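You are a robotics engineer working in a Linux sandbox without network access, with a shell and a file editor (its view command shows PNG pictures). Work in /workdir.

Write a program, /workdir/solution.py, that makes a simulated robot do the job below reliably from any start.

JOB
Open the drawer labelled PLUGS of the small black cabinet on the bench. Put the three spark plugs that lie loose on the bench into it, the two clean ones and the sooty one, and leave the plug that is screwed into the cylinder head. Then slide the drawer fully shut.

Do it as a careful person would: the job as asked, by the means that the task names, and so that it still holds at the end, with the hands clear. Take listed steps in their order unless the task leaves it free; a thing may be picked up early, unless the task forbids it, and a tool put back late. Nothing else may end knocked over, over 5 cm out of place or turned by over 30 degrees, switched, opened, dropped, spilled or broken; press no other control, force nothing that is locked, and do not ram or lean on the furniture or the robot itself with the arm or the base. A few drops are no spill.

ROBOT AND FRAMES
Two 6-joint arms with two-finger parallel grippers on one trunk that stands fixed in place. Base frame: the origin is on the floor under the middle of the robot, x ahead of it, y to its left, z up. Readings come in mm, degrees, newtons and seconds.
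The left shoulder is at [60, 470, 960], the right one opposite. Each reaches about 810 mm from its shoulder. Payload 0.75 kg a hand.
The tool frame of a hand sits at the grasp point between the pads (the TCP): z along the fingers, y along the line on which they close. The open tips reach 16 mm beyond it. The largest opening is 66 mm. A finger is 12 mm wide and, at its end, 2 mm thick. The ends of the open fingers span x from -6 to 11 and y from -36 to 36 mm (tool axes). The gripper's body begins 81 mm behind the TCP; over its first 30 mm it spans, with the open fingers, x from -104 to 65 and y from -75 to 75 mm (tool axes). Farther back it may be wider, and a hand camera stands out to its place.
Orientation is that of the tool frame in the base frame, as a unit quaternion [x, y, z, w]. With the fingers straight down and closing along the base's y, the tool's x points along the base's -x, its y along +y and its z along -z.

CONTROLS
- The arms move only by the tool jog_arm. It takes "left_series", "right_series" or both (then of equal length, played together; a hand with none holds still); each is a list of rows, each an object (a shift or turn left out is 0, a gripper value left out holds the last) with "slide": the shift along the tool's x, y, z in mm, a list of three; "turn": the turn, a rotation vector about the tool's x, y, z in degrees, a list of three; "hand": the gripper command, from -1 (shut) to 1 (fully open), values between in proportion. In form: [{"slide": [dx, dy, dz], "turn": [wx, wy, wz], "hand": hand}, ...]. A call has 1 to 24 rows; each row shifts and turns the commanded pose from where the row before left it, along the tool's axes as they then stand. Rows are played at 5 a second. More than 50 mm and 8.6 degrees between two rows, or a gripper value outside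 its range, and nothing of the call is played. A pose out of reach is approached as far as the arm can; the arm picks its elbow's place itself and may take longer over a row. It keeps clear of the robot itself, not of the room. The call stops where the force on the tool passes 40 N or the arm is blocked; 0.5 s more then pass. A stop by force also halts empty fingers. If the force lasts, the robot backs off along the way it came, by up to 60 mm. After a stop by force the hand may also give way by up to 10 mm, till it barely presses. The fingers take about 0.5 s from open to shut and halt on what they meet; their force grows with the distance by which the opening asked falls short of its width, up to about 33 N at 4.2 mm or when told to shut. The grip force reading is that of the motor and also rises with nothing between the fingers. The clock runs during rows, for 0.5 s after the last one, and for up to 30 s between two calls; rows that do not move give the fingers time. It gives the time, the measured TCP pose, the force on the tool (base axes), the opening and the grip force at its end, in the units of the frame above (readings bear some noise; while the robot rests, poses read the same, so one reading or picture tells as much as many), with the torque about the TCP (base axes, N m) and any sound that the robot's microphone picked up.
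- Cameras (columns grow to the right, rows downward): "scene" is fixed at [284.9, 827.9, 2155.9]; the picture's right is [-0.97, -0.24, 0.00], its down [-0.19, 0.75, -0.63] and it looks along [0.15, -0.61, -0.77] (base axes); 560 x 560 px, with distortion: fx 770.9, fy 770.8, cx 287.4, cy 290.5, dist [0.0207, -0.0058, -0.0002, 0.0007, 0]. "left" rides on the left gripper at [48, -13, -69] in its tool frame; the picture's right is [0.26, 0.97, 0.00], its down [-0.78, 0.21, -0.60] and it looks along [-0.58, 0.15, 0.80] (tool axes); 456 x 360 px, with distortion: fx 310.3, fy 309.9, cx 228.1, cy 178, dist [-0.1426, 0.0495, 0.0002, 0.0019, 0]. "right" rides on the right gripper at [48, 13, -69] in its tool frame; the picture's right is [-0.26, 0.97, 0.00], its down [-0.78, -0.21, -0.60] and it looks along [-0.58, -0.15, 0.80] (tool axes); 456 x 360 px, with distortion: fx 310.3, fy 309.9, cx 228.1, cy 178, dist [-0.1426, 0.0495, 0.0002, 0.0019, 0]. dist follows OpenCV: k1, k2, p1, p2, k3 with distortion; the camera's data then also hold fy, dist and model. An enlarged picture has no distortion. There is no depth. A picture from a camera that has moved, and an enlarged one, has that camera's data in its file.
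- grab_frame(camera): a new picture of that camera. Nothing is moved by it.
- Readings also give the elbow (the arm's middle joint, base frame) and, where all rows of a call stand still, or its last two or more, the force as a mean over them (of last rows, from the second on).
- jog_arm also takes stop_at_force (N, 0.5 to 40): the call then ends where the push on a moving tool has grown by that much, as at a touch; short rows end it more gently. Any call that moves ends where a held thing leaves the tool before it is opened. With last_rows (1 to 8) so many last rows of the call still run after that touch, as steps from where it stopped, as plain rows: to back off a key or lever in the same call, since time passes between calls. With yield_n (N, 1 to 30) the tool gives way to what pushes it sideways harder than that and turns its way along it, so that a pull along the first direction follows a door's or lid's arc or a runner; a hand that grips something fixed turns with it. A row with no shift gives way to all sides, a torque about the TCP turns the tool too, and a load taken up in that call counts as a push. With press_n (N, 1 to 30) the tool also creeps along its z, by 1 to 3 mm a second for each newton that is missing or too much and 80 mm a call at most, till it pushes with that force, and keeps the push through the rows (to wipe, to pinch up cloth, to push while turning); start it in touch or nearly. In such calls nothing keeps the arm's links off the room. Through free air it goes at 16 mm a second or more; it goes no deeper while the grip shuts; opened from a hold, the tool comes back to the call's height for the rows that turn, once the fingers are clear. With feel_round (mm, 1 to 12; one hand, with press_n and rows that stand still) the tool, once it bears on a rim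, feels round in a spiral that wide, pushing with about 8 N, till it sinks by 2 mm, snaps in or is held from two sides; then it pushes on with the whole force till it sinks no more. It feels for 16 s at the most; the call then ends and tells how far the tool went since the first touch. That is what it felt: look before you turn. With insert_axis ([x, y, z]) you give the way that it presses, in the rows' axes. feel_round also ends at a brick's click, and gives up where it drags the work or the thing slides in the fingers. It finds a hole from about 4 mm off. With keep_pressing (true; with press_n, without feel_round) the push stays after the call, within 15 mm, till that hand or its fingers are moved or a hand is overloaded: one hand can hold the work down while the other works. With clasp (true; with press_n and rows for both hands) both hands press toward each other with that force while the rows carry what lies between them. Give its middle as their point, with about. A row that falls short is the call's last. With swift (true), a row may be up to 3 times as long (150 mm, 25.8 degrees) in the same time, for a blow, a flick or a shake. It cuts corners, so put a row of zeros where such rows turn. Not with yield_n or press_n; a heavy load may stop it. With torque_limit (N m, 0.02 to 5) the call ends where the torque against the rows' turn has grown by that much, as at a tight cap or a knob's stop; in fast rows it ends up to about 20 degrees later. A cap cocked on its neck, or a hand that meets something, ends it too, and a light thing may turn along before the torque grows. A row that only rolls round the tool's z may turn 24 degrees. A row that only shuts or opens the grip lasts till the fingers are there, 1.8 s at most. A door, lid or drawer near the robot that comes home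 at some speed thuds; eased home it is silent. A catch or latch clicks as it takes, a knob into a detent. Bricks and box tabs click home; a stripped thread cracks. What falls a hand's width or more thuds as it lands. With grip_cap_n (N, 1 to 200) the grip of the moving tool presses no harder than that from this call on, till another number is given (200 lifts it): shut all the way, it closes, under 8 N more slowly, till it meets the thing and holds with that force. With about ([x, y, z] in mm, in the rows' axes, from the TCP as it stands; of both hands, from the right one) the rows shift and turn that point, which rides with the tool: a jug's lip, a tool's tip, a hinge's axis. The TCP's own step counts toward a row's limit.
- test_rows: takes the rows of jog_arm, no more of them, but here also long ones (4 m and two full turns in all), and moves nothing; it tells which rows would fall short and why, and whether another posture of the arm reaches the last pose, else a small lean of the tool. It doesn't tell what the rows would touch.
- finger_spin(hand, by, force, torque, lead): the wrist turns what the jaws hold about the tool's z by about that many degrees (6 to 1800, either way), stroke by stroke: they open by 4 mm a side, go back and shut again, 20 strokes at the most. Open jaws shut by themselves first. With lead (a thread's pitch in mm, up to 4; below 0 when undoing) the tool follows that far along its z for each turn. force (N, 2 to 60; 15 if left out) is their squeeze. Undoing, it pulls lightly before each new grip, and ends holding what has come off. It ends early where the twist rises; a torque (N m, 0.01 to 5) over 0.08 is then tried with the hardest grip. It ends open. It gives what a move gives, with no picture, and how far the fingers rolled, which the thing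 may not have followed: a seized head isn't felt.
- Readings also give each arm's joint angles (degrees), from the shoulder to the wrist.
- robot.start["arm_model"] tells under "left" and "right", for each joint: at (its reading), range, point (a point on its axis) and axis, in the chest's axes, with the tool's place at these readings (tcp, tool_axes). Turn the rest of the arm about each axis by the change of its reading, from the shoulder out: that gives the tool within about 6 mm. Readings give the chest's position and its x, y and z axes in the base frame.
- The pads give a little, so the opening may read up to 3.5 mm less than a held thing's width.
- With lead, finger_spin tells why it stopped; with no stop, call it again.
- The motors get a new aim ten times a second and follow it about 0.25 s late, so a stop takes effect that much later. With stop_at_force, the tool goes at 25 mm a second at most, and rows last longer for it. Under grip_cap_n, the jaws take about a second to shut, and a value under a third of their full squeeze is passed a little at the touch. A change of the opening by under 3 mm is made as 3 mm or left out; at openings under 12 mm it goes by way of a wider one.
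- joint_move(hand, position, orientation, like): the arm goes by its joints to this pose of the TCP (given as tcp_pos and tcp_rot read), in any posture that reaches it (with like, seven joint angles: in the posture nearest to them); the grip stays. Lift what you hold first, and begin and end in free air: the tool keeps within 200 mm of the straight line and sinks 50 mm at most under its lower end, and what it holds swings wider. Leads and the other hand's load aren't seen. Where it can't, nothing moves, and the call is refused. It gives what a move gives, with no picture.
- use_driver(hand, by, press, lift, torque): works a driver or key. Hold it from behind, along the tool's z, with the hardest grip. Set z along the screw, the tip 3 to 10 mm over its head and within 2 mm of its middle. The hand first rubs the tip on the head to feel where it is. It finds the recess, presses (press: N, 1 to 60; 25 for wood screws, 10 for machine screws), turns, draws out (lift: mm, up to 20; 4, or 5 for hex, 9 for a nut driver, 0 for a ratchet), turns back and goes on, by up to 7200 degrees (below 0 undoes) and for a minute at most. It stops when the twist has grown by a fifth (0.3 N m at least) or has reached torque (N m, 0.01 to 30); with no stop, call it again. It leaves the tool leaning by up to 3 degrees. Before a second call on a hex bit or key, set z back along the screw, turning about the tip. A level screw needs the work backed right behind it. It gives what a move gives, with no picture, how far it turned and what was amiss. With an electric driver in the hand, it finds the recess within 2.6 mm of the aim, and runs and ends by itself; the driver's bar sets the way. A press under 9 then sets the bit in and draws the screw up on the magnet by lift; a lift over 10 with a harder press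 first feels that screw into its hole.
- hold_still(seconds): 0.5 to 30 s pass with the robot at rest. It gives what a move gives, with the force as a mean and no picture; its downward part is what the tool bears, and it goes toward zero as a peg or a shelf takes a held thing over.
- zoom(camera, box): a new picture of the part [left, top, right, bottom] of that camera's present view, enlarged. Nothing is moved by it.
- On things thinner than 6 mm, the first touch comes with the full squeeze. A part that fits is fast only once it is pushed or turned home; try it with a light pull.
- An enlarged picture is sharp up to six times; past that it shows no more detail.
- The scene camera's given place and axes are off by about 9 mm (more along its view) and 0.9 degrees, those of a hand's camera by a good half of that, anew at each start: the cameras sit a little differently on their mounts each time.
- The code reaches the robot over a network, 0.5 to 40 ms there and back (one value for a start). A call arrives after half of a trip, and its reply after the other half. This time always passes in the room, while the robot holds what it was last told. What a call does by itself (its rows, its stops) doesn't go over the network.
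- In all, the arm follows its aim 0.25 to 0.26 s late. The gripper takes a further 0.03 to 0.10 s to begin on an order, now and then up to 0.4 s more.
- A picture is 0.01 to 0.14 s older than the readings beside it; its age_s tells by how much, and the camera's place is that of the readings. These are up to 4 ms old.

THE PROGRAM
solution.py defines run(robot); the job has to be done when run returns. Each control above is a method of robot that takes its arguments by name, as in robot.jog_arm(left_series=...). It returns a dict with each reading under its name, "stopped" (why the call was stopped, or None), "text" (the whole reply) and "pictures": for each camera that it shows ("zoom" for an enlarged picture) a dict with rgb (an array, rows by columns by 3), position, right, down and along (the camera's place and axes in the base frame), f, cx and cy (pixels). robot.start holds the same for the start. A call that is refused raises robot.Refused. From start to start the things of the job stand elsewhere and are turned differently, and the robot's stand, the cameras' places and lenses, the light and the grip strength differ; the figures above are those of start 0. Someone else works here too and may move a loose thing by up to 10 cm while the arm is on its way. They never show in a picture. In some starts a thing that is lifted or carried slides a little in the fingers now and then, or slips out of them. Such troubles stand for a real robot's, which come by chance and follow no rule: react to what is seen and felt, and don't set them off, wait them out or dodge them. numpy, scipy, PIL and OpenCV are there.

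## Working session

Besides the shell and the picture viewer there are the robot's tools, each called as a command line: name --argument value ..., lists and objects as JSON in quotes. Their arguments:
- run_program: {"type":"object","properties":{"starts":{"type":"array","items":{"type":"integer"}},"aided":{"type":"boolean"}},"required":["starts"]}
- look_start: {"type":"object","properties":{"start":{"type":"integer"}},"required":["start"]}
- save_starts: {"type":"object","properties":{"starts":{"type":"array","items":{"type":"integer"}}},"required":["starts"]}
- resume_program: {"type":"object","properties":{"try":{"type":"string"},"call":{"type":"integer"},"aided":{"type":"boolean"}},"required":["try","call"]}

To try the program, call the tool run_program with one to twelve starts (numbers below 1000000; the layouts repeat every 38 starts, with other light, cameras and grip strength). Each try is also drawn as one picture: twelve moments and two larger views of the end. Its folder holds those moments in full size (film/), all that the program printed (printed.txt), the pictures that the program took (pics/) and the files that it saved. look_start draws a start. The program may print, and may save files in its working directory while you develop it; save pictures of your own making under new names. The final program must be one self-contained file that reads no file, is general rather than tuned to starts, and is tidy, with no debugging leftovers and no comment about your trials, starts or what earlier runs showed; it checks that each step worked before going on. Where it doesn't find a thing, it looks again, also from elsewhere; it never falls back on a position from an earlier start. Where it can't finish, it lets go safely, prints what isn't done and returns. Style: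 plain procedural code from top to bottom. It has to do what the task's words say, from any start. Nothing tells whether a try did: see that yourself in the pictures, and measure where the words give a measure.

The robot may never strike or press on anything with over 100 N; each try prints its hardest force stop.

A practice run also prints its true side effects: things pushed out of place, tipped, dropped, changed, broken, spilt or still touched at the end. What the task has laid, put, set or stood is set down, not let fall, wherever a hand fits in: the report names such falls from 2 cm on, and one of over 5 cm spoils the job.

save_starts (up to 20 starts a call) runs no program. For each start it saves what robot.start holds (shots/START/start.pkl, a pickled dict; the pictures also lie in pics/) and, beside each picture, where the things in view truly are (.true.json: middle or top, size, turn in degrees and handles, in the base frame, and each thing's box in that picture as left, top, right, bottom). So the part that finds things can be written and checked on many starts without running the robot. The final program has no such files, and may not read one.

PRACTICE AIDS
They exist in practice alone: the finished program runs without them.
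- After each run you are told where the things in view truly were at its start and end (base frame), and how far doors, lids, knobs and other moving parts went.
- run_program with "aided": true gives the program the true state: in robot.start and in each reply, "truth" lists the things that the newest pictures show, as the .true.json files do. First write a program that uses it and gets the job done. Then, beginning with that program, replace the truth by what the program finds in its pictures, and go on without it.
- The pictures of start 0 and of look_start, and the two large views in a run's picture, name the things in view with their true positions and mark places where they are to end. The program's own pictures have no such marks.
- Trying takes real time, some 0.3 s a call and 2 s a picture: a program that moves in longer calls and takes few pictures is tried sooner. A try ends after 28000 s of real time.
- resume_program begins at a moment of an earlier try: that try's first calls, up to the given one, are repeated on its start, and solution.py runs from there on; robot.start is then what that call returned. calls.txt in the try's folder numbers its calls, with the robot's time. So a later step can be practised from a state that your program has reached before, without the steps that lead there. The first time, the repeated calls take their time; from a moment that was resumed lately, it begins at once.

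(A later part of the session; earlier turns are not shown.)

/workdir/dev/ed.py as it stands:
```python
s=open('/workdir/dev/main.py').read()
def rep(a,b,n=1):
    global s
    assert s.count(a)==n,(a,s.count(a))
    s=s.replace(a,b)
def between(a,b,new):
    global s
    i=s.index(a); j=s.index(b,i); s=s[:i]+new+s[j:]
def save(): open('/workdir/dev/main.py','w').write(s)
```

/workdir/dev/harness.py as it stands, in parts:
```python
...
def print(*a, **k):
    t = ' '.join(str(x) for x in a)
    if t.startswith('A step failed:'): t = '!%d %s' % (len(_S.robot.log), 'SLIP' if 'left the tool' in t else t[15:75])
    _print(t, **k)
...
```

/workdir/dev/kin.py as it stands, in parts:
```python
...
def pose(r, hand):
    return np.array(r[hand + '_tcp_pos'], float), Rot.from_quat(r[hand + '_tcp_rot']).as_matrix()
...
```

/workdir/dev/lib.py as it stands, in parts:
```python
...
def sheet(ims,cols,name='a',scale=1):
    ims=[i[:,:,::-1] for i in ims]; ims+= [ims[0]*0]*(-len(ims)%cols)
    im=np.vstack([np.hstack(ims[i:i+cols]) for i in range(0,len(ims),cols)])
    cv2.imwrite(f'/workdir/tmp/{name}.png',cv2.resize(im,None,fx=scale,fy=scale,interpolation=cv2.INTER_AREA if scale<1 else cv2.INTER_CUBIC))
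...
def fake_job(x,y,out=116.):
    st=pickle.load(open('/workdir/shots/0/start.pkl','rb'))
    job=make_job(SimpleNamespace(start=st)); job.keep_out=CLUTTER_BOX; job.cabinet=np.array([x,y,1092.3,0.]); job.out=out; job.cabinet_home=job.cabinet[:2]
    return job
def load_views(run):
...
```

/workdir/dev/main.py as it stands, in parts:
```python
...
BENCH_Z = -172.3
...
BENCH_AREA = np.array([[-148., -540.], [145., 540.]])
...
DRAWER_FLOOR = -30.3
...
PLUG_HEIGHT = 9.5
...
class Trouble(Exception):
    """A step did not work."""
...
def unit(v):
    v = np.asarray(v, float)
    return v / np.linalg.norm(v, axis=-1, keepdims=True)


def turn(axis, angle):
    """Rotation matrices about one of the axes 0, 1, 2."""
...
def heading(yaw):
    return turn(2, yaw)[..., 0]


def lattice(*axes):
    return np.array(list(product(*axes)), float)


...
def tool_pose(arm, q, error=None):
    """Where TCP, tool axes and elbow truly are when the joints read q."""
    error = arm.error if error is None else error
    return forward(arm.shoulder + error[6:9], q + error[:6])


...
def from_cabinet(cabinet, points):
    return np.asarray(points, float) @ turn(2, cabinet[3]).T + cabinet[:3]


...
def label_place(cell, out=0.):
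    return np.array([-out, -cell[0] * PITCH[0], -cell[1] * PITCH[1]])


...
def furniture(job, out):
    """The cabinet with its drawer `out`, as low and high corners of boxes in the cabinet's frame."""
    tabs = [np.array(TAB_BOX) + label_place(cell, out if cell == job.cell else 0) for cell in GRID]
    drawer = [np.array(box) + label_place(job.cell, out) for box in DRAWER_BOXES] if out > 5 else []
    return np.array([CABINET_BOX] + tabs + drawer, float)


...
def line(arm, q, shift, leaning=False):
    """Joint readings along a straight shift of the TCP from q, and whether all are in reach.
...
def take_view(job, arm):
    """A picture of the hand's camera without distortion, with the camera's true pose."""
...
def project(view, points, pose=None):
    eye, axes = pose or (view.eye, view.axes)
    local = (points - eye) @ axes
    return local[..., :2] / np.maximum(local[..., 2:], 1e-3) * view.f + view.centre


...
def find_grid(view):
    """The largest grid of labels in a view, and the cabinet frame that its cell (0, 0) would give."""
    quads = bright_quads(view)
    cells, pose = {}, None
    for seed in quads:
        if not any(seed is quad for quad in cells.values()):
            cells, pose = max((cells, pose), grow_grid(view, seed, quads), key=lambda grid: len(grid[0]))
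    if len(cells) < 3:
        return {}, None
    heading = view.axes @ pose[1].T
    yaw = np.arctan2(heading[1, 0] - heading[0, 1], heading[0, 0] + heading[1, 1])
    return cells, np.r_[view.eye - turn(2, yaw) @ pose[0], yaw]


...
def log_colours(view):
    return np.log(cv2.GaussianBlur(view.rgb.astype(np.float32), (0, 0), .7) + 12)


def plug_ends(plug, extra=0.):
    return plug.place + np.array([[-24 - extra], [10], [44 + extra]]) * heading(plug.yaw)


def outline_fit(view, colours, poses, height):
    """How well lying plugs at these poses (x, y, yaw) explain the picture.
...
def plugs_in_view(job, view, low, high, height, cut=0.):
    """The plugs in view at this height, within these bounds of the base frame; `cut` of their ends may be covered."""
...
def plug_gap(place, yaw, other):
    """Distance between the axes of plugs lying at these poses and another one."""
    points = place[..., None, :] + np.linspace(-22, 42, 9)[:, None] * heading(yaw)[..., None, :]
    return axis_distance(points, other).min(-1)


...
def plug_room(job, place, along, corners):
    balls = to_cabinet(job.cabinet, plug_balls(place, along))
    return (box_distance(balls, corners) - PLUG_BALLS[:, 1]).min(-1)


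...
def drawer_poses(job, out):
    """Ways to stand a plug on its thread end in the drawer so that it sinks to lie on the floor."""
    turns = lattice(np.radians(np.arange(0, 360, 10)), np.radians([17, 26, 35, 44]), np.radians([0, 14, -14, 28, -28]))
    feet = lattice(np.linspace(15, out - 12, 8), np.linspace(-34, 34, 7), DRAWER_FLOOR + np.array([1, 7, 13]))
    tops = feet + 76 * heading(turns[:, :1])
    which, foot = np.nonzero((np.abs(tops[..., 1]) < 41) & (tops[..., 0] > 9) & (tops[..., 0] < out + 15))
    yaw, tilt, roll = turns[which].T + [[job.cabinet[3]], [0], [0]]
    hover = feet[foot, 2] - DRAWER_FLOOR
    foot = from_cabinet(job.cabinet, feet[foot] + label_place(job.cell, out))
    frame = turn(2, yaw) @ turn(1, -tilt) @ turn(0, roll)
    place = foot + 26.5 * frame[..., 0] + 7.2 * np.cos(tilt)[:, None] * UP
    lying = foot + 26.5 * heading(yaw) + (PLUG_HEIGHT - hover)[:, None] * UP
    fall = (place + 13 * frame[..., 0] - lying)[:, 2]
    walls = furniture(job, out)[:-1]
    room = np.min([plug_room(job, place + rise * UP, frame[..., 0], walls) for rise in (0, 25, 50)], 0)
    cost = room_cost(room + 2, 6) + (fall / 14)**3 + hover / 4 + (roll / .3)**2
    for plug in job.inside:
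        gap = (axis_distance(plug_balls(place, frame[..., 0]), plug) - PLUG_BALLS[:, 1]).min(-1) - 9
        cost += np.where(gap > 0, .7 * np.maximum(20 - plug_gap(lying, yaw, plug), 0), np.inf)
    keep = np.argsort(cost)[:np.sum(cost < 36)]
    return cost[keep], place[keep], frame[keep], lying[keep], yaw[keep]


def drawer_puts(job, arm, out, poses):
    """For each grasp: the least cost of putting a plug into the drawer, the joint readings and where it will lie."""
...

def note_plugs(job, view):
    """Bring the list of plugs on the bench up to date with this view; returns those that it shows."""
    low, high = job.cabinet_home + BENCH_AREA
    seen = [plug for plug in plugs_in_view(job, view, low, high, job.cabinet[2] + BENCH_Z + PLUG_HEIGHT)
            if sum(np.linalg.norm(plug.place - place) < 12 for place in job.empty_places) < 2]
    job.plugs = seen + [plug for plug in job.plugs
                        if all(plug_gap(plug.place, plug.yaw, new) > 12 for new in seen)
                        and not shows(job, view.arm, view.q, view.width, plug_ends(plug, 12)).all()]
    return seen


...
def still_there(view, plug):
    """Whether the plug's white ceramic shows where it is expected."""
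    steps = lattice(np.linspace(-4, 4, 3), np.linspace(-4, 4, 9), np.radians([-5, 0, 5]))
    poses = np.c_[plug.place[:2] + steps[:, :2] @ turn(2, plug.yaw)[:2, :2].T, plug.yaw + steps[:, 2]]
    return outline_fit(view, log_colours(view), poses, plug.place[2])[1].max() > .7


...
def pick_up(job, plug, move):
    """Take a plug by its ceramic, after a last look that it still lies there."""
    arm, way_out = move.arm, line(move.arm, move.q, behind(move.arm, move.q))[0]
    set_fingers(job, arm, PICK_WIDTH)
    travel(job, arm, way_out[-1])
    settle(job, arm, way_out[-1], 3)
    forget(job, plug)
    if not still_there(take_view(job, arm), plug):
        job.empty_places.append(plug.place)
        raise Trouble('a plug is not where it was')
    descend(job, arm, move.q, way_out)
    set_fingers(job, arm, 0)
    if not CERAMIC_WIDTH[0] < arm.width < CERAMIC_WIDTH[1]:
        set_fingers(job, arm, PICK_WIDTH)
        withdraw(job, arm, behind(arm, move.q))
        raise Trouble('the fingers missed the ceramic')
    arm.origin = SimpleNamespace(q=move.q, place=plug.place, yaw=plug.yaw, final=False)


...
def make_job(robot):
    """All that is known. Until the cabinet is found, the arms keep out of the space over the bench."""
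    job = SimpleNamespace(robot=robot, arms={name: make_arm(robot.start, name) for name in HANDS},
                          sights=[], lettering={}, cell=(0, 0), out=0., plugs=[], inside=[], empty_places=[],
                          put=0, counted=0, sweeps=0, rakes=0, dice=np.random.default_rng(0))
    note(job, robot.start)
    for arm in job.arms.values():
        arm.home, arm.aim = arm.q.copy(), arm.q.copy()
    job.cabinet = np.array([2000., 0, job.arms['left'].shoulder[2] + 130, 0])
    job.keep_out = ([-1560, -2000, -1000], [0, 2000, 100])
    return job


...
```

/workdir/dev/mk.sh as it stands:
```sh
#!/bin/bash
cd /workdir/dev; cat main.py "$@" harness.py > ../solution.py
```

run_program --starts '[29,30,31,32,33,34,35,36,37,38,39,43]' --aided true

```text
start 29: the program ran to its end; ended at 461 s after 192 calls; force stops 0; side effects: none; picture: runs/026_start29/film.png
truly, at the start (base frame, mm): plugs drawer middle [645.0, -34.0, 1073.0], slid to 0.0 (shut 0.0, open 121.0); spark plug middle [464.0, -326.0, 930.0], turned -11.0 degrees; sooty spark plug middle [568.0, 90.0, 930.0], turned -58.0 degrees; spark plug middle [479.0, 86.0, 930.0], turned -107.0 degrees; nuts drawer middle [645.0, -246.0, 1073.0], slid to -0.0 (shut 0.0, open 121.0); needles drawer middle [645.0, -245.0, 1009.0], slid to 0.0 (shut 0.0, open 121.0)
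truly, at the end (base frame, mm): plugs drawer middle [652.0, -31.0, 1073.0], slid to 0.0 (shut 0.0, open 121.0); sooty spark plug middle [631.0, -48.0, 1072.0], turned -30.0 degrees; nuts drawer middle [647.0, -243.0, 1073.0], slid to 0.0 (shut 0.0, open 121.0); needles drawer middle [647.0, -243.0, 1009.0], slid to 0.0 (shut 0.0, open 121.0)
truly, parts that move: plugs drawer slides from 0 (shut) to 121 (open) mm: 0 at the start, 0 to 117.5 on the way, 0 at the end; nuts drawer slides from 0 (shut) to 121 (open) mm: -0 at the start, -0 to -0 on the way, 0 at the end; needles drawer slides from 0 (shut) to 121 (open) mm: 0 at the start, 0 to 0 on the way, 0 at the end; fuses drawer slides from 0 (shut) to 121 (open) mm: 0 at the start, 0 to 0 on the way, 0 at the end; clips drawer slides from 0 (shut) to 121 (open) mm: 0 at the start, 0 to 0 on the way, 0 at the end; springs drawer slides from 0 (shut) to 121 (open) mm: 0 at the start, 0 to 0 on the way, 0 at the end; floats drawer slides from 0 (shut) to 121 (open) mm: 0 at the start, 0 to 0 on the way, 0 at the end; gaskets drawer slides from 0 (shut) to 121 (open) mm: 0 at the start, 0 to 0 on the way, 0 at the end
[ 579.  -36. 1093.]
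47 l [-16 134] 304 c49 [-80 276] ok
out 120.3 [-1. -1.]
98 l [-90 134] 251 c28 IN ok seen 1
119 l [-72 279] 21 c29 IN ok seen 2
143 r [-127 -286] 349 c23 IN ok seen 3
out -0.1 [7. 5.]

start 30: the program ran to its end; ended at 657 s after 269 calls; force stops 0; side effects: none; picture: runs/026_start30/film.png
truly, at the start (base frame, mm): plugs drawer middle [645.0, -84.0, 1073.0], slid to 0.0 (shut 0.0, open 121.0); spark plug middle [494.0, -277.0, 930.0], turned 140.0 degrees; sooty spark plug middle [603.0, 98.0, 930.0], turned 129.0 degrees; spark plug middle [472.0, 138.0, 930.0], turned 101.0 degrees; nuts drawer middle [645.0, -296.0, 1073.0], slid to 0.0 (shut 0.0, open 121.0); needles drawer middle [645.0, -295.0, 1009.0], slid to 0.0 (shut 0.0, open 121.0); nut middle [687.0, -315.0, 1067.0], turned -86.0 degrees; gaskets drawer middle [645.0, -295.0, 945.0], slid to 0.0 (shut 0.0, open 121.0); additive bottle cap middle [740.0, -530.0, 1129.0], turned -90.0 degrees; screwdriver middle [690.0, 426.0, 931.0], turned -90.0 degrees
truly, at the end (base frame, mm): plugs drawer middle [649.0, -82.0, 1073.0], slid to 0.0 (shut 0.0, open 121.0); sooty spark plug middle [672.0, -101.0, 1072.0], turned 24.0 degrees; nuts drawer middle [646.0, -294.0, 1073.0], slid to 0.0 (shut 0.0, open 121.0); needles drawer middle [646.0, -294.0, 1009.0], slid to 0.0 (shut 0.0, open 121.0); nut middle [688.0, -313.0, 1067.0], turned -87.0 degrees; gaskets drawer middle [646.0, -294.0, 945.0], slid to 0.0 (shut 0.0, open 121.0); additive bottle cap middle [740.0, -530.0, 1129.0], turned -90.0 degrees
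truly, parts that move: plugs drawer slides from 0 (shut) to 121 (open) mm: 0 at the start, 0 to 119.1 on the way, 0 at the end; nuts drawer slides from 0 (shut) to 121 (open) mm: 0 at the start, 0 to 0 on the way, 0 at the end; needles drawer slides from 0 (shut) to 121 (open) mm: 0 at the start, 0 to 0 on the way, 0 at the end; gaskets drawer slides from 0 (shut) to 121 (open) mm: 0 at the start, 0 to 0 on the way, 0 at the end; fuses drawer slides from 0 (shut) to 121 (open) mm: 0 at the start, 0 to 0 on the way, 0 at the end; clips drawer slides from 0 (shut) to 121 (open) mm: 0 at the start, 0 to 0 on the way, 0 at the end; springs drawer slides from 0 (shut) to 121 (open) mm: 0 at the start, 0 to 0 on the way, 0 at the end; floats drawer slides from 0 (shut) to 121 (open) mm: 0 at the start, 0 to 0 on the way, 0 at the end
[ 575.  -84. 1091.]
43 l [-106  210] 99 c46 [-84  80] ok
64 r [-83  75] 176 c32 [ -85 -324] ok
87 l [ 32 172] 129 c56 [-84  80] ok
110 r [-80  81] 180 c43 [ -85 -404] ok
out 117.3 [ 0. -0.]
155 r [ -74 -201] 140 c9 IN !164 the fingers missed the ceramic
172 r [ -85 -327] 155 c16 IN ok seen 1
197 r [ -73 -297] 147 c10 IN ok seen 2
222 r [ -84 -403] 156 c16 IN ok seen 3
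out 0.0 [4. 3.]

start 31: the program ran to its end; ended at 530 s after 213 calls; force stops 0; side effects: none; picture: runs/026_start31/film.png
truly, at the start (base frame, mm): plugs drawer middle [645.0, 116.0, 1073.0], slid to 0.0 (shut 0.0, open 121.0); spark plug middle [484.0, -205.0, 930.0], turned 79.0 degrees; sooty spark plug middle [621.0, 383.0, 930.0], turned 113.0 degrees; spark plug middle [543.0, 235.0, 930.0], turned 121.0 degrees
truly, at the end (base frame, mm): plugs drawer middle [654.0, 116.0, 1073.0], slid to 0.0 (shut 0.0, open 121.0); spark plug middle [484.0, -205.0, 930.0], turned 79.0 degrees
truly, parts that move: plugs drawer slides from 0 (shut) to 121 (open) mm: 0 at the start, 0 to 119.3 on the way, 0 at the end; nuts drawer slides from 0 (shut) to 121 (open) mm: 0 at the start, 0 to 0 on the way, 0 at the end; needles drawer slides from 0 (shut) to 121 (open) mm: 0 at the start, 0 to 0 on the way, 0 at the end; fuses drawer slides from 0 (shut) to 121 (open) mm: 0 at the start, 0 to 0 on the way, 0 at the end; gaskets drawer slides from 0 (shut) to 121 (open) mm: 0 at the start, 0 to 0 on the way, 0 at the end; clips drawer slides from 0 (shut) to 121 (open) mm: 0 at the start, 0 to 0 on the way, 0 at the end; floats drawer slides from 0 (shut) to 121 (open) mm: 0 at the start, 0 to 0 on the way, 0 at the end; springs drawer slides from 0 (shut) to 121 (open) mm: 0 at the start, 0 to 0 on the way, 0 at the end
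[ 580.  116. 1092.]
48 r [ -97 -334] 77 c34 [-106 -120] !53 a plug is not where it was
59 r [ -97 -334] 78 c34 [-106 -120] !62 a plug is not where it was
out 118.7 [-0. -0.]
113 l [ 49 254] 113 c8 IN ok seen 1
136 l [-27 107] 121 c6 IN ok seen 2
seen 2
out 0.1 [10.  1.]
Not done: only 2 of 3 plugs are in the drawer.

start 32: the program ran to its end; ended at 480 s after 196 calls; force stops 0; side effects: none; picture: runs/026_start32/film.png
truly, at the start (base frame, mm): plugs drawer middle [645.0, 116.0, 1073.0], slid to 0.0 (shut 0.0, open 121.0); spark plug middle [561.0, -187.0, 930.0], turned -175.0 degrees; sooty spark plug middle [464.0, 423.0, 930.0], turned -153.0 degrees; spark plug middle [656.0, 232.0, 930.0], turned -39.0 degrees
truly, at the end (base frame, mm): plugs drawer middle [652.0, 115.0, 1073.0], slid to 0.0 (shut 0.0, open 121.0)
truly, parts that move: plugs drawer slides from 0 (shut) to 121 (open) mm: 0 at the start, 0 to 120.9 on the way, 0 at the end; nuts drawer slides from 0 (shut) to 121 (open) mm: 0 at the start, 0 to 0 on the way, 0 at the end; needles drawer slides from 0 (shut) to 121 (open) mm: 0 at the start, 0 to 0 on the way, 0 at the end; fuses drawer slides from 0 (shut) to 121 (open) mm: 0 at the start, 0 to 0 on the way, 0 at the end; gaskets drawer slides from 0 (shut) to 121 (open) mm: 0 at the start, 0 to 0 on the way, 0 at the end; clips drawer slides from 0 (shut) to 121 (open) mm: 0 at the start, 0 to 0 on the way, 0 at the end; floats drawer slides from 0 (shut) to 121 (open) mm: 0 at the start, 0 to 0 on the way, 0 at the end; springs drawer slides from 0 (shut) to 121 (open) mm: 0 at the start, 0 to 0 on the way, 0 at the end
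[ 570.  116. 1093.]
58 r [  -3 -304] 184 c34 [ -85 -204] ok
out 119.5 [-0.  0.]
99 l [ -84 -203] 159 c15 IN ok seen 1
128 l [ 70 122] 323 c22 IN ok seen 2
149 l [-98 314] 209 c13 IN ok seen 3
out 0.0 [ 8. -1.]

start 33: the program ran to its end; ended at 512 s after 210 calls; force stops 0; side effects: none; picture: runs/026_start33/film.png
truly, at the start (base frame, mm): plugs drawer middle [645.0, 116.0, 1073.0], slid to 0.0 (shut 0.0, open 121.0); spark plug middle [634.0, -228.0, 930.0], turned -32.0 degrees; sooty spark plug middle [658.0, 279.0, 930.0], turned -80.0 degrees; spark plug middle [500.0, 288.0, 930.0], turned 117.0 degrees
truly, at the end (base frame, mm): plugs drawer middle [650.0, 115.0, 1073.0], slid to -0.0 (shut 0.0, open 121.0); spark plug middle [631.0, 92.0, 1072.0], turned -29.0 degrees; sooty spark plug middle [660.0, 99.0, 1072.0], turned -26.0 degrees; spark plug middle [657.0, 133.0, 1072.0], turned -14.0 degrees
truly, parts that move: plugs drawer slides from 0 (shut) to 121 (open) mm: 0 at the start, 0 to 119.7 on the way, -0 at the end; nuts drawer slides from 0 (shut) to 121 (open) mm: 0 at the start, 0 to 0 on the way, 0 at the end; needles drawer slides from 0 (shut) to 121 (open) mm: 0 at the start, 0 to 0 on the way, 0 at the end; fuses drawer slides from 0 (shut) to 121 (open) mm: 0 at the start, 0 to 0 on the way, 0 at the end; gaskets drawer slides from 0 (shut) to 121 (open) mm: 0 at the start, 0 to 0 on the way, 0 at the end; clips drawer slides from 0 (shut) to 121 (open) mm: 0 at the start, 0 to 0 on the way, 0 at the end; floats drawer slides from 0 (shut) to 121 (open) mm: 0 at the start, 0 to 0 on the way, 0 at the end; springs drawer slides from 0 (shut) to 121 (open) mm: 0 at the start, 0 to 0 on the way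, 0 at the end
[ 581.  110. 1093.]
53 r [  47 -339] 326 c59 [-103 -192] ok
75 l [-101 -188] 314 c36 [-80 316] ok
out 119.1 [-2.  0.]
118 l [ 82 176] 279 c24 IN ok seen 1
142 l [-68 161] 113 c9 IN ok seen 2
168 l [-76 319] 18 c14 IN ok seen 3
out 0.1 [ 4. -1.]

start 34: the program ran to its end; ended at 623 s after 250 calls; force stops 0; side effects: none; picture: runs/026_start34/film.png
truly, at the start (base frame, mm): plugs drawer middle [645.0, -84.0, 1073.0], slid to 0.0 (shut 0.0, open 121.0); spark plug middle [554.0, -453.0, 930.0], turned -114.0 degrees; sooty spark plug middle [568.0, 183.0, 930.0], turned 14.0 degrees; spark plug middle [593.0, 257.0, 930.0], turned 22.0 degrees; nuts drawer middle [645.0, -296.0, 1073.0], slid to 0.0 (shut 0.0, open 121.0); needles drawer middle [645.0, -295.0, 1009.0], slid to 0.0 (shut 0.0, open 121.0); gaskets drawer middle [645.0, -295.0, 945.0], slid to 0.0 (shut 0.0, open 121.0); screwdriver middle [690.0, 426.0, 931.0], turned -90.0 degrees
truly, at the end (base frame, mm): plugs drawer middle [646.0, -83.0, 1073.0], slid to -0.0 (shut 0.0, open 121.0); sooty spark plug middle [650.0, -46.0, 1072.0], turned 2.0 degrees; spark plug middle [643.0, -82.0, 1072.0], turned 22.0 degrees; nuts drawer middle [645.0, -295.0, 1073.0], slid to 0.0 (shut 0.0, open 121.0); needles drawer middle [645.0, -295.0, 1009.0], slid to 0.0 (shut 0.0, open 121.0); gaskets drawer middle [645.0, -295.0, 945.0], slid to 0.0 (shut 0.0, open 121.0)
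truly, parts that move: plugs drawer slides from 0 (shut) to 121 (open) mm: 0 at the start, 0 to 116.4 on the way, -0 at the end; nuts drawer slides from 0 (shut) to 121 (open) mm: 0 at the start, 0 to 0 on the way, 0 at the end; needles drawer slides from 0 (shut) to 121 (open) mm: 0 at the start, 0 to 0 on the way, 0 at the end; gaskets drawer slides from 0 (shut) to 121 (open) mm: 0 at the start, 0 to 0 on the way, 0 at the end; fuses drawer slides from 0 (shut) to 121 (open) mm: 0 at the start, 0 to 0 on the way, 0 at the end; springs drawer slides from 0 (shut) to 121 (open) mm: 0 at the start, 0 to 0 on the way, 0 at the end; jets drawer slides from 0 (shut) to 121 (open) mm: 0 at the start, 0 to 0 on the way, 0 at the end; clips drawer slides from 0 (shut) to 121 (open) mm: 0 at the start, 0 to 0 on the way, 0 at the end
[ 586.  -84. 1092.]
48 l [-21 265] 12 c52 [-87 208] ok
70 r [-87 206] 224 c34 [ -84 -160] ok
87 l [  5 339] 17 c55 [-87 208] ok
109 r [-85 206] 220 c38 [ -87 -272] ok
out 115.0 [-2. -1.]
151 r [ -82 -159] 181 c9 IN ok seen 1
179 r [ -89 -269] 229 c9 IN ok seen 2
204 r [ -19 -356] 248 c16 IN ok seen 3
out 0.0 [3. 0.]

start 35: the program ran to its end; ended at 617 s after 262 calls; force stops 5, the hardest at 40 N; side effects: none; picture: runs/026_start35/film.png
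truly, at the start (base frame, mm): plugs drawer middle [695.0, -134.0, 1073.0], slid to 0.0 (shut 0.0, open 121.0); spark plug middle [562.0, -332.0, 930.0], turned -140.0 degrees; sooty spark plug middle [660.0, 122.0, 930.0], turned -30.0 degrees; spark plug middle [552.0, 13.0, 930.0], turned -68.0 degrees; nuts drawer middle [695.0, -346.0, 1073.0], slid to 0.0 (shut 0.0, open 121.0); needles drawer middle [695.0, -345.0, 1009.0], slid to 0.0 (shut 0.0, open 121.0)
truly, at the end (base frame, mm): plugs drawer middle [702.0, -132.0, 1073.0], slid to 0.0 (shut 0.0, open 121.0); sooty spark plug middle [706.0, -146.0, 1072.0], turned 9.0 degrees; nuts drawer middle [697.0, -344.0, 1073.0], slid to 0.0 (shut 0.0, open 121.0); needles drawer middle [697.0, -344.0, 1009.0], slid to 0.0 (shut 0.0, open 121.0)
truly, parts that move: plugs drawer slides from 0 (shut) to 121 (open) mm: 0 at the start, 0 to 120.7 on the way, 0 at the end; nuts drawer slides from 0 (shut) to 121 (open) mm: 0 at the start, 0 to 0 on the way, 0 at the end; needles drawer slides from 0 (shut) to 121 (open) mm: 0 at the start, 0 to 0 on the way, 0 at the end; fuses drawer slides from 0 (shut) to 121 (open) mm: 0 at the start, 0 to 0 on the way, 0 at the end; springs drawer slides from 0 (shut) to 121 (open) mm: 0 at the start, 0 to 0 on the way, 0 at the end; clips drawer slides from 0 (shut) to 121 (open) mm: 0 at the start, 0 to 0 on the way, 0 at the end; jets drawer slides from 0 (shut) to 121 (open) mm: 0 at the start, 0 to 0 on the way, 0 at the end; floats drawer slides from 0 (shut) to 121 (open) mm: 0 at the start, 0 to 0 on the way, 0 at the end
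[ 627. -130. 1097.]
46 l [-83 159] 298 c44 [-106  120] ok
66 l [ 23 264] 329 c75 [-91 250] ok
81 r [-92 248] 247 c43 [ -60 -316] [stop@88 in row 5 (right hand): the force on the tool passed ]
[stop@89 in row 4 (right hand): the force on the tool passed ]
[stop@90 in row 5 (right hand): the force on the tool passed ]
[stop@91 in row 5 (right hand): the force on the tool passed ]
[stop@92 in row 6 (right hand): the force on the tool passed ]
ok
105 r [-104  116] 3 c40 [-103  -88] ok
out 122.3 [-0. -0.]
144 r [ -53 -190] 221 c21 IN !154 SLIP
162 r [ -54 -218] 204 c29 IN ok seen 1
188 r [-102  -90] 48 c13 IN ok seen 2
213 r [ -58 -314] 201 c15 IN ok seen 3
out 0.0 [7. 4.]

start 36: the program ran to its end; ended at 493 s after 208 calls; force stops 0; side effects: none; picture: runs/026_start36/film.png
truly, at the start (base frame, mm): plugs drawer middle [645.0, 116.0, 1073.0], slid to 0.0 (shut 0.0, open 121.0); spark plug middle [540.0, -118.0, 930.0], turned -72.0 degrees; sooty spark plug middle [583.0, 235.0, 930.0], turned -137.0 degrees; spark plug middle [665.0, 305.0, 930.0], turned -82.0 degrees
truly, at the end (base frame, mm): plugs drawer middle [657.0, 113.0, 1073.0], slid to 0.0 (shut 0.0, open 121.0); sooty spark plug middle [673.0, 136.0, 1072.0], turned -1.0 degrees
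truly, parts that move: plugs drawer slides from 0 (shut) to 121 (open) mm: 0 at the start, 0 to 120.9 on the way, 0 at the end; nuts drawer slides from 0 (shut) to 121 (open) mm: -0 at the start, -0 to -0 on the way, 0 at the end; needles drawer slides from 0 (shut) to 121 (open) mm: 0 at the start, 0 to 0 on the way, 0 at the end; fuses drawer slides from 0 (shut) to 121 (open) mm: 0 at the start, 0 to 0 on the way, 0 at the end; gaskets drawer slides from 0 (shut) to 121 (open) mm: 0 at the start, 0 to 0 on the way, 0 at the end; clips drawer slides from 0 (shut) to 121 (open) mm: 0 at the start, 0 to 0 on the way, 0 at the end; floats drawer slides from 0 (shut) to 121 (open) mm: 0 at the start, 0 to 0 on the way, 0 at the end; springs drawer slides from 0 (shut) to 121 (open) mm: 0 at the start, 0 to 0 on the way, 0 at the end
[ 577.  110. 1093.]
54 r [ -40 -223] 287 c78 [-106 -120] ok
out 119.0 [-0.  2.]
105 l [ 84 200] 277 c30 IN ok seen 1
125 l [-109 -123] 1 c23 IN ok seen 2
146 l [ 17 125] 222 c23 IN ok seen 3
out 1.0 [5. 1.]
out 0.6 [13. -1.]

start 37: the program ran to its end; ended at 598 s after 267 calls; force stops 0; side effects: none; picture: runs/026_start37/film.png
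truly, at the start (base frame, mm): plugs drawer middle [645.0, -84.0, 1073.0], slid to 0.0 (shut 0.0, open 121.0); spark plug middle [515.0, -141.0, 930.0], turned 100.0 degrees; sooty spark plug middle [503.0, 51.0, 930.0], turned -10.0 degrees; spark plug middle [491.0, -42.0, 930.0], turned -133.0 degrees; nuts drawer middle [645.0, -296.0, 1073.0], slid to 0.0 (shut 0.0, open 121.0); needles drawer middle [645.0, -295.0, 1009.0], slid to 0.0 (shut 0.0, open 121.0); gaskets drawer middle [645.0, -295.0, 945.0], slid to 0.0 (shut 0.0, open 121.0); screwdriver middle [690.0, 426.0, 931.0], turned -90.0 degrees
truly, at the end (base frame, mm): plugs drawer middle [651.0, -83.0, 1073.0], slid to 0.0 (shut 0.0, open 121.0); spark plug middle [635.0, -57.0, 1072.0], turned 18.0 degrees; sooty spark plug middle [663.0, -66.0, 1072.0], turned 18.0 degrees; nuts drawer middle [647.0, -295.0, 1073.0], slid to 0.0 (shut 0.0, open 121.0); needles drawer middle [647.0, -295.0, 1009.0], slid to 0.0 (shut 0.0, open 121.0); gaskets drawer middle [647.0, -295.0, 945.0], slid to 0.0 (shut 0.0, open 121.0); screwdriver middle [690.0, 426.0, 931.0], turned -90.0 degrees
truly, parts that move: plugs drawer slides from 0 (shut) to 121 (open) mm: 0 at the start, 0 to 120.9 on the way, 0 at the end; nuts drawer slides from 0 (shut) to 121 (open) mm: 0 at the start, 0 to 0 on the way, 0 at the end; needles drawer slides from 0 (shut) to 121 (open) mm: 0 at the start, 0 to 0 on the way, 0 at the end; gaskets drawer slides from 0 (shut) to 121 (open) mm: 0 at the start, 0 to 0 on the way, 0 at the end; fuses drawer slides from 0 (shut) to 121 (open) mm: 0 at the start, 0 to 0 on the way, 0 at the end; clips drawer slides from 0 (shut) to 121 (open) mm: 0 at the start, 0 to 0 on the way,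 0 at the end; springs drawer slides from 0 (shut) to 121 (open) mm: 0 at the start, 0 to 0 on the way, 0 at the end; floats drawer slides from 0 (shut) to 121 (open) mm: 0 at the start, 0 to 0 on the way, 0 at the end
[ 573.  -86. 1091.]
40 r [-79  51] 231 c28 [ -87 -208] ok
65 l [-88 138] 349 c35 [-106  120] !72 SLIP
79 l [-79 136] 349 c35 [-106  120] ok
105 r [-61 -70] 98 c39 [ -62 -352] ok
out 120.7 [-0. -1.]
150 r [-107  121] 359 c17 IN ok seen 1
174 r [ -86 -208] 134 c11 IN ok seen 2
199 r [ -60 -356] 220 c17 IN !211 SLIP
219 r [ -84 -387] 220 c17 IN ok seen 3
out -0.1 [7. 2.]

start 38: the program ran to its end; ended at 475 s after 193 calls; force stops 0; side effects: none; picture: runs/026_start38/film.png
truly, at the start (base frame, mm): plugs drawer middle [645.0, 116.0, 1073.0], slid to 0.0 (shut 0.0, open 121.0); spark plug middle [533.0, -145.0, 930.0], turned 71.0 degrees; sooty spark plug middle [641.0, 248.0, 930.0], turned -90.0 degrees; spark plug middle [492.0, 224.0, 930.0], turned 136.0 degrees
truly, at the end (base frame, mm): plugs drawer middle [650.0, 116.0, 1073.0], slid to 0.0 (shut 0.0, open 121.0); spark plug middle [673.0, 99.0, 1072.0], turned 27.0 degrees
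truly, parts that move: plugs drawer slides from 0 (shut) to 121 (open) mm: 0 at the start, 0 to 120.9 on the way, 0 at the end; nuts drawer slides from 0 (shut) to 121 (open) mm: 0 at the start, 0 to 0 on the way, 0 at the end; needles drawer slides from 0 (shut) to 121 (open) mm: 0 at the start, 0 to 0 on the way, 0 at the end; fuses drawer slides from 0 (shut) to 121 (open) mm: 0 at the start, 0 to 0 on the way, 0 at the end; gaskets drawer slides from 0 (shut) to 121 (open) mm: 0 at the start, 0 to 0 on the way, 0 at the end; clips drawer slides from 0 (shut) to 121 (open) mm: 0 at the start, 0 to 0 on the way, 0 at the end; floats drawer slides from 0 (shut) to 121 (open) mm: 0 at the start, 0 to 0 on the way, 0 at the end; springs drawer slides from 0 (shut) to 121 (open) mm: 0 at the start, 0 to 0 on the way, 0 at the end
[ 574.  117. 1093.]
52 r [ -46 -273] 71 c37 [-106 -120] ok
out 121.2 [-1.  1.]
97 l [ 66 143] 272 c15 IN ok seen 1
121 l [-104 -123] 3 c27 IN ok seen 2
141 l [-74  97] 136 c21 IN ok seen 3
out 0.2 [5. 0.]

start 39: the program ran to its end; ended at 432 s after 185 calls; force stops 0; side effects: none; picture: runs/026_start39/film.png
truly, at the start (base frame, mm): plugs drawer middle [645.0, 116.0, 1073.0], slid to 0.0 (shut 0.0, open 121.0); spark plug middle [470.0, -165.0, 930.0], turned 121.0 degrees; sooty spark plug middle [539.0, 380.0, 930.0], turned -132.0 degrees; spark plug middle [654.0, 328.0, 930.0], turned 47.0 degrees
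truly, at the end (base frame, mm): plugs drawer middle [650.0, 116.0, 1073.0], slid to 0.0 (shut 0.0, open 121.0)
truly, parts that move: plugs drawer slides from 0 (shut) to 121 (open) mm: 0 at the start, 0 to 118.9 on the way, 0 at the end; nuts drawer slides from 0 (shut) to 121 (open) mm: 0 at the start, 0 to 0 on the way, 0 at the end; needles drawer slides from 0 (shut) to 121 (open) mm: 0 at the start, 0 to 0 on the way, 0 at the end; fuses drawer slides from 0 (shut) to 121 (open) mm: 0 at the start, 0 to 0 on the way, 0 at the end; gaskets drawer slides from 0 (shut) to 121 (open) mm: 0 at the start, 0 to 0 on the way, 0 at the end; clips drawer slides from 0 (shut) to 121 (open) mm: 0 at the start, 0 to 0 on the way, 0 at the end; floats drawer slides from 0 (shut) to 121 (open) mm: 0 at the start, 0 to 0 on the way, 0 at the end; springs drawer slides from 0 (shut) to 121 (open) mm: 0 at the start, 0 to 0 on the way, 0 at the end
[ 580.  116. 1094.]
50 r [-101 -293] 119 c35 [-106 -120] ok
out 118.9 [-2. -1.]
100 l [-103 -121] 4 c14 IN ok seen 1
120 l [ 71 204] 42 c19 IN ok seen 2
141 l [-25 275] 229 c14 IN ok seen 3
out 0.1 [ 5. -0.]

start 43: the program ran to its end; ended at 537 s after 202 calls; force stops 0; side effects: none; picture: runs/026_start43/film.png
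truly, at the start (base frame, mm): plugs drawer middle [645.0, -184.0, 1073.0], slid to 0.0 (shut 0.0, open 121.0); spark plug middle [528.0, -336.0, 930.0], turned -30.0 degrees; sooty spark plug middle [565.0, 80.0, 930.0], turned -37.0 degrees; spark plug middle [509.0, -109.0, 930.0], turned -135.0 degrees; nuts drawer middle [645.0, -396.0, 1073.0], slid to -0.0 (shut 0.0, open 121.0); needles drawer middle [645.0, -395.0, 1009.0], slid to 0.0 (shut 0.0, open 121.0); fuses drawer middle [645.0, -290.0, 1073.0], slid to 0.0 (shut 0.0, open 121.0); gaskets drawer middle [645.0, -395.0, 945.0], slid to 0.0 (shut 0.0, open 121.0); clips drawer middle [645.0, -289.0, 1009.0], slid to 0.0 (shut 0.0, open 121.0); nut middle [716.0, -380.0, 1067.0], turned -90.0 degrees; black parts cabinet middle [665.0, -290.0, 1020.0], turned -90.0 degrees; floats drawer middle [645.0, -289.0, 945.0], slid to 0.0 (shut 0.0, open 121.0); washer middle [670.0, -279.0, 999.0], turned -87.0 degrees
truly, at the end (base frame, mm): plugs drawer middle [651.0, -182.0, 1073.0], slid to 0.0 (shut 0.0, open 121.0); spark plug middle [654.0, -182.0, 1072.0], turned -4.0 degrees; sooty spark plug middle [651.0, -202.0, 1072.0], turned -175.0 degrees; nuts drawer middle [647.0, -394.0, 1073.0], slid to 0.0 (shut 0.0, open 121.0); needles drawer middle [647.0, -394.0, 1009.0], slid to 0.0 (shut 0.0, open 121.0); fuses drawer middle [649.0, -288.0, 1073.0], slid to 0.0 (shut 0.0, open 121.0); gaskets drawer middle [647.0, -394.0, 945.0], slid to 0.0 (shut 0.0, open 121.0); clips drawer middle [649.0, -288.0, 1009.0], slid to 0.0 (shut 0.0, open 121.0); nut middle [719.0, -380.0, 1067.0], turned -91.0 degrees; black parts cabinet middle [670.0, -289.0, 1020.0], turned -91.0 degrees; floats drawer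 middle [649.0, -288.0, 945.0], slid to 0.0 (shut 0.0, open 121.0); washer middle [675.0, -278.0, 999.0], turned -88.0 degrees
truly, parts that move: plugs drawer slides from 0 (shut) to 121 (open) mm: 0 at the start, 0 to 119.2 on the way, 0 at the end; nuts drawer slides from 0 (shut) to 121 (open) mm: -0 at the start, -0 to -0 on the way, 0 at the end; needles drawer slides from 0 (shut) to 121 (open) mm: 0 at the start, 0 to 0 on the way, 0 at the end; fuses drawer slides from 0 (shut) to 121 (open) mm: 0 at the start, 0 to 0 on the way, 0 at the end; gaskets drawer slides from 0 (shut) to 121 (open) mm: 0 at the start, 0 to 0 on the way, 0 at the end; clips drawer slides from 0 (shut) to 121 (open) mm: 0 at the start, 0 to 0 on the way, 0 at the end; floats drawer slides from 0 (shut) to 121 (open) mm: 0 at the start, 0 to 0 on the way, 0 at the end; springs drawer slides from 0 (shut) to 121 (open) mm: 0 at the start, 0 to 0 on the way, 0 at the end
[ 578. -185. 1094.]
49 r [-58  85] 229 c26 [-59 120] ok
73 l [-21 270] 324 c29 [-91 290] !76 a plug is not where it was
82 l [-39 321] 326 c28 [-91 290] ok
out 119.2 [0. 0.]
121 r [ -57 -147] 330 c14 IN ok seen 1
141 r [-62 118] 178 c15 IN ok seen 2
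160 r [-90 289] 246 c24 IN ok seen 3
out 0.3 [7. 3.]
```

```bash
cd /workdir/dev; cat > t41.py <<'E'
from lib import *
job,vs=load_views('026_start31')
ims=[];last=None
for v in vs:
    if not 44<v.call<70: continue
    job.cabinet=v.cab; job.out=v.out
    low,high=job.cabinet[:2]+BENCH_AREA
    P=plugs_in_view(job,v,low,high,job.cabinet[2]+BENCH_Z+PLUG_HEIGHT)
    print(v.tag,v.call,[(p.place.round(),round(np.degrees(p.yaw)%360),round(float(p.score),2)) for p in P])
    if v.tag=='bench' and P: last=min(P,key=lambda p:p.place[1])
    im=v.rgb.copy()
    if last:
        e=project(v,plug_ends(last)).astype(int); cv2.line(im,tuple(e[0]),tuple(e[2]),(0,255,0),1); cv2.circle(im,tuple(e[0]),3,(255,255,0),1)
    if v.tag=='standoff':
        plug=last
        steps = lattice(np.linspace(-4, 4, 3), np.linspace(-4, 4, 9), np.radians([-5, 0, 5]))
        poses = np.c_[plug.place[:2] + steps[:, :2] @ turn(2, plug.yaw)[:2, :2].T, plug.yaw + steps[:, 2]]
        print([x.max() for x in outline_fit(v, log_colours(v), poses, plug.place[2])])
    ims.append(im)
sheet(ims[:6],3,'a')
E
python t41.py
```

```text
bench 47 [(array([ 481., -218.,  929.]), 77, 1.47)]
standoff 52 [(array([552., 166., 929.]), 86, 1.17), (array([622., 424., 929.]), 242, 1.22)]
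[np.float32(1.0041617), np.float32(0.6509769), np.float32(0.13416585)]
bench 56 [(array([ 482., -220.,  929.]), 79, 1.6)]
bench 58 [(array([ 480., -218.,  929.]), 78, 1.59)]
standoff 61 [(array([621., 417., 929.]), 239, 1.22), (array([553., 159., 929.]), 86, 1.11)]
[np.float32(1.1024487), np.float32(0.69084287), np.float32(0.21868618)]
bench 65 [(array([ 481., -220.,  929.]), 79, 1.59)]
bench 67 [(array([ 480., -221.,  929.]), 79, 1.43)]
bench 69 []
```

View /workdir/tmp/a.png

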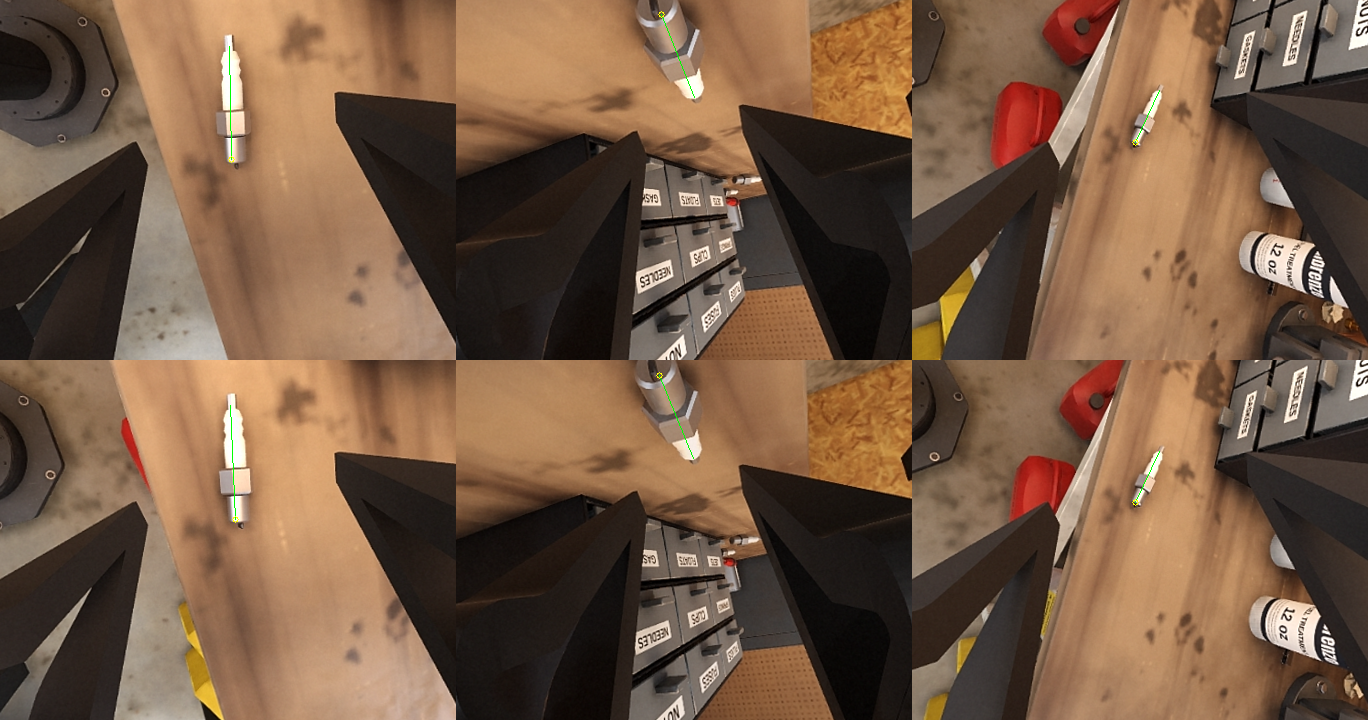

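```bash
cd /workdir/dev; cat > t42.py <<'E'
from lib import *
import glob,os
runs=[os.path.basename(os.path.dirname(p)) for p in sorted(glob.glob('/workdir/runs/0*/views.pkl'))]
runs=[r for r in runs if int(r[:3])>=18 and r[:3] not in('022','024','025')][int(sys.argv[1])::2]
for r in runs:
    job,vs=load_views(r)
    for i,v in enumerate(vs):
        if v.tag!='standoff': continue
        b=vs[i-1]; job.cabinet=b.cab; job.out=b.out
        low,high=job.cabinet[:2]+BENCH_AREA
        P=plugs_in_view(job,b,low,high,job.cabinet[2]+BENCH_Z+PLUG_HEIGHT)
        tcp,axes,_=tool_pose(v.arm,v.q); aim=tcp+axes[:,2]*68
        plug=min(P,key=lambda p:np.linalg.norm(p.place+27*heading(p.yaw)-aim))
        steps = lattice(np.linspace(-4, 4, 3), np.linspace(-4, 4, 9), np.radians([-5, 0, 5]))
        poses = np.c_[plug.place[:2] + steps[:, :2] @ turn(2, plug.yaw)[:2, :2].T, plug.yaw + steps[:, 2]]
        s=[x.max() for x in outline_fit(v, log_colours(v), poses, plug.place[2])]
        mid=plug.place+12*heading(plug.yaw); d=min(np.linalg.norm(t['centre']-mid) for t in v.truth)
        print('%.2f %.2f d %.0f along %.2f'%(s[1],s[0],d,unit(v.eye-mid)@heading(plug.yaw)),r,v.call)
E
(python t42.py 0 > /tmp/a.txt & python t42.py 1 > /tmp/b.txt; wait); cat /tmp/a.txt /tmp/b.txt | sort -n | head -28; cat /tmp/a.txt /tmp/b.txt | wc -l
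```

```text
-0.03 0.04 d 69 along 0.40 020_start9 57
0.02 0.02 d 54 along -0.18 020_start11 58
0.03 0.04 d 57 along -0.75 026_start43 75
0.04 0.09 d 90 along 0.39 020_start8 53
0.05 0.07 d 75 along -0.74 021_start21 68
0.08 0.20 d 65 along 0.39 021_start24 72
0.10 0.14 d 79 along -0.05 021_start25 62
0.15 0.19 d 74 along -0.13 021_start23 133
0.21 0.29 d 79 along 0.92 020_start16 123
0.65 1.00 d 1 along -0.88 026_start31 52
0.69 1.10 d 2 along -0.88 026_start31 61
0.74 1.07 d 2 along -0.88 021_start20 60
0.81 1.27 d 3 along -0.86 026_start33 77
0.84 1.24 d 4 along -0.82 020_start14 104
0.88 1.19 d 6 along -0.88 021_start19 56
0.88 1.24 d 5 along -0.58 020_start18 212
0.90 1.20 d 5 along -0.86 020_start15 143
0.91 1.20 d 1 along -0.87 026_start38 55
0.91 1.29 d 6 along -0.85 020_start15 124
0.91 1.37 d 7 along -0.87 026_start35 48
0.91 1.38 d 4 along -0.87 026_start39 53
0.92 1.22 d 3 along -0.86 020_start14 121
0.92 1.25 d 5 along -0.89 021_start23 86
0.92 1.33 d 7 along -0.87 026_start35 68
0.92 1.35 d 6 along -0.85 020_start17 54
0.93 1.34 d 5 along -0.87 020_start8 63
0.94 1.26 d 4 along -0.85 026_start35 108
0.94 1.36 d 3 along 0.06 021_start25 145
207
```

```bash
cd /workdir/dev; cat > e8.py <<'E'
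exec(open('ed.py').read())
rep("plug.place[2])[1].max() > .7","plug.place[2])[1].max() > .45")
rep('''            if sum(np.linalg.norm(plug.place - place) < 12 for place in job.empty_places) < 2]''','''            if failures_at(job, plug) < 5]''')
rep('''def note_plugs(job''','''def failures_at(job, plug):
    return sum(np.linalg.norm(plug.place - place) < 8 for place in job.failed_places)


def note_plugs(job''')
rep('''    """Take a plug by its ceramic, after a last look that it still lies there."""''','''    """Take a plug by its ceramic, after a last look that it still lies there; the second time, the fingers decide."""''')
rep('''    if not still_there(take_view(job, arm), plug):
        job.empty_places.append(plug.place)
''','''    job.failed_places.append(plug.place)
    if failures_at(job, plug) == 1 and not still_there(take_view(job, arm), plug):
''')
rep('''        raise Trouble('the fingers missed the ceramic')
''','''        raise Trouble('the fingers missed the ceramic')
    job.failed_places.pop()
''')
rep("empty_places=[]","failed_places=[]")
save()
E
python e8.py; ./mk.sh; sed -n '/^def pick_up/,/^def put_down/p' main.py
```

```text
def pick_up(job, plug, move):
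    """Take a plug by its ceramic, after a last look that it still lies there; the second time, the fingers decide."""
    arm, way_out = move.arm, line(move.arm, move.q, behind(move.arm, move.q))[0]
    set_fingers(job, arm, PICK_WIDTH)
    travel(job, arm, way_out[-1])
    settle(job, arm, way_out[-1], 3)
    forget(job, plug)
    job.failed_places.append(plug.place)
    if failures_at(job, plug) == 1 and not still_there(take_view(job, arm), plug):
        raise Trouble('a plug is not where it was')
    descend(job, arm, move.q, way_out)
    set_fingers(job, arm, 0)
    if not CERAMIC_WIDTH[0] < arm.width < CERAMIC_WIDTH[1]:
        set_fingers(job, arm, PICK_WIDTH)
        withdraw(job, arm, behind(arm, move.q))
        raise Trouble('the fingers missed the ceramic')
    job.failed_places.pop()
    arm.origin = SimpleNamespace(q=move.q, place=plug.place, yaw=plug.yaw, final=False)


def put_down(job, arm, goal, across, way_out):
```

```bash
cd /workdir/dev; cat > e9.py <<'E'
exec(open('ed.py').read())
rep("keep = np.argsort(cost)[:np.sum(cost < 36)]","keep = np.argsort(cost)[:max(np.sum(cost < 36), 1500)]")
rep('''    heading = view.axes @ pose[1].T
    yaw = np.arctan2(heading[1, 0] - heading[0, 1], heading[0, 0] + heading[1, 1])
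''','''    axes = view.axes @ pose[1].T
    yaw = np.arctan2(axes[1, 0] - axes[0, 1], axes[0, 0] + axes[1, 1])
''')
save()
E
python e9.py; cat > t43.py <<'E'
from lib import *
rng=np.random.default_rng(int(sys.argv[1]))
for x,y in ((575,116),(575,-84),(625,-84),(575,-34),(625,-134),(575,-184))[int(sys.argv[1])::2]:
    job=fake_job(x,y,113.); res=[]
    for k in range(25):
        job.inside=[]
        while len(job.inside)<2:
            p=SimpleNamespace(place=from_cabinet(job.cabinet,label_place(job.cell,job.out)+[rng.uniform(10,110),rng.uniform(-40,40),DRAWER_FLOOR+PLUG_HEIGHT+1]),yaw=rng.uniform(0,7))
            if plug_room(job,p.place,heading(p.yaw),furniture(job,job.out)[1:-1])>0 and all(plug_gap(p.place,p.yaw,o)>19 for o in job.inside): job.inside.append(p)
        poses=drawer_poses(job,job.out)
        c=np.array([[p.cost for p in drawer_puts(job,a,job.out,poses)] for a in job.arms.values()])
        res.append((c.min(),np.isfinite(c).sum()))
    res=np.array(res); print(x,y,'min cost',np.sort(res[:,0])[[0,12,-3,-2,-1]],'grasps',np.sort(res[:,1])[[0,1,12]],flush=True)
E
(python t43.py 0 > /tmp/a.txt 2>&1 & python t43.py 1 > /tmp/b.txt 2>&1; wait); cat /tmp/a.txt /tmp/b.txt; awk 'length>120{print FILENAME": "FNR": "length": "$0}' main.py
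```

```text
575 116 min cost [ 7.98 12.26 19.54 20.06 22.65] grasps [18. 19. 20.]
625 -84 min cost [11.63 19.02 25.22 25.48 26.49] grasps [ 9. 10. 14.]
625 -134 min cost [ 7.74 15.4  21.11 21.73 23.68] grasps [13. 14. 17.]
575 -84 min cost [ 7.74 14.36 22.46 23.43 24.62] grasps [15. 16. 19.]
575 -34 min cost [11.78 19.73 26.12 26.56 26.66] grasps [14. 15. 18.]
575 -184 min cost [ 3.78  9.29 15.77 17.63 20.1 ] grasps [30. 30. 32.]
main.py: 791: 122:     paths = [line(arm, arm.q, STAND_OFF * unit(way), leaning=True)[0] for way in (UP, back, outward, UP + back + outward)]
main.py: 807: 122:     axes = np.stack([ahead, across, np.cross(ahead, across)], -1) @ rolls @ np.array([sight, side, np.cross(sight, side)])
main.py: 870: 123:         choices = viewpoints(job, arm, from_cabinet(job.cabinet, label_place((1, 1))), from_cabinet(job.cabinet, eyes), 40)
main.py: 1041: 121:     grasp = np.min([bench_grasps(job, arm, places[-1], yaws, 0, others, SQUARE)[0] for arm in job.arms.values()], (0, 2))
```

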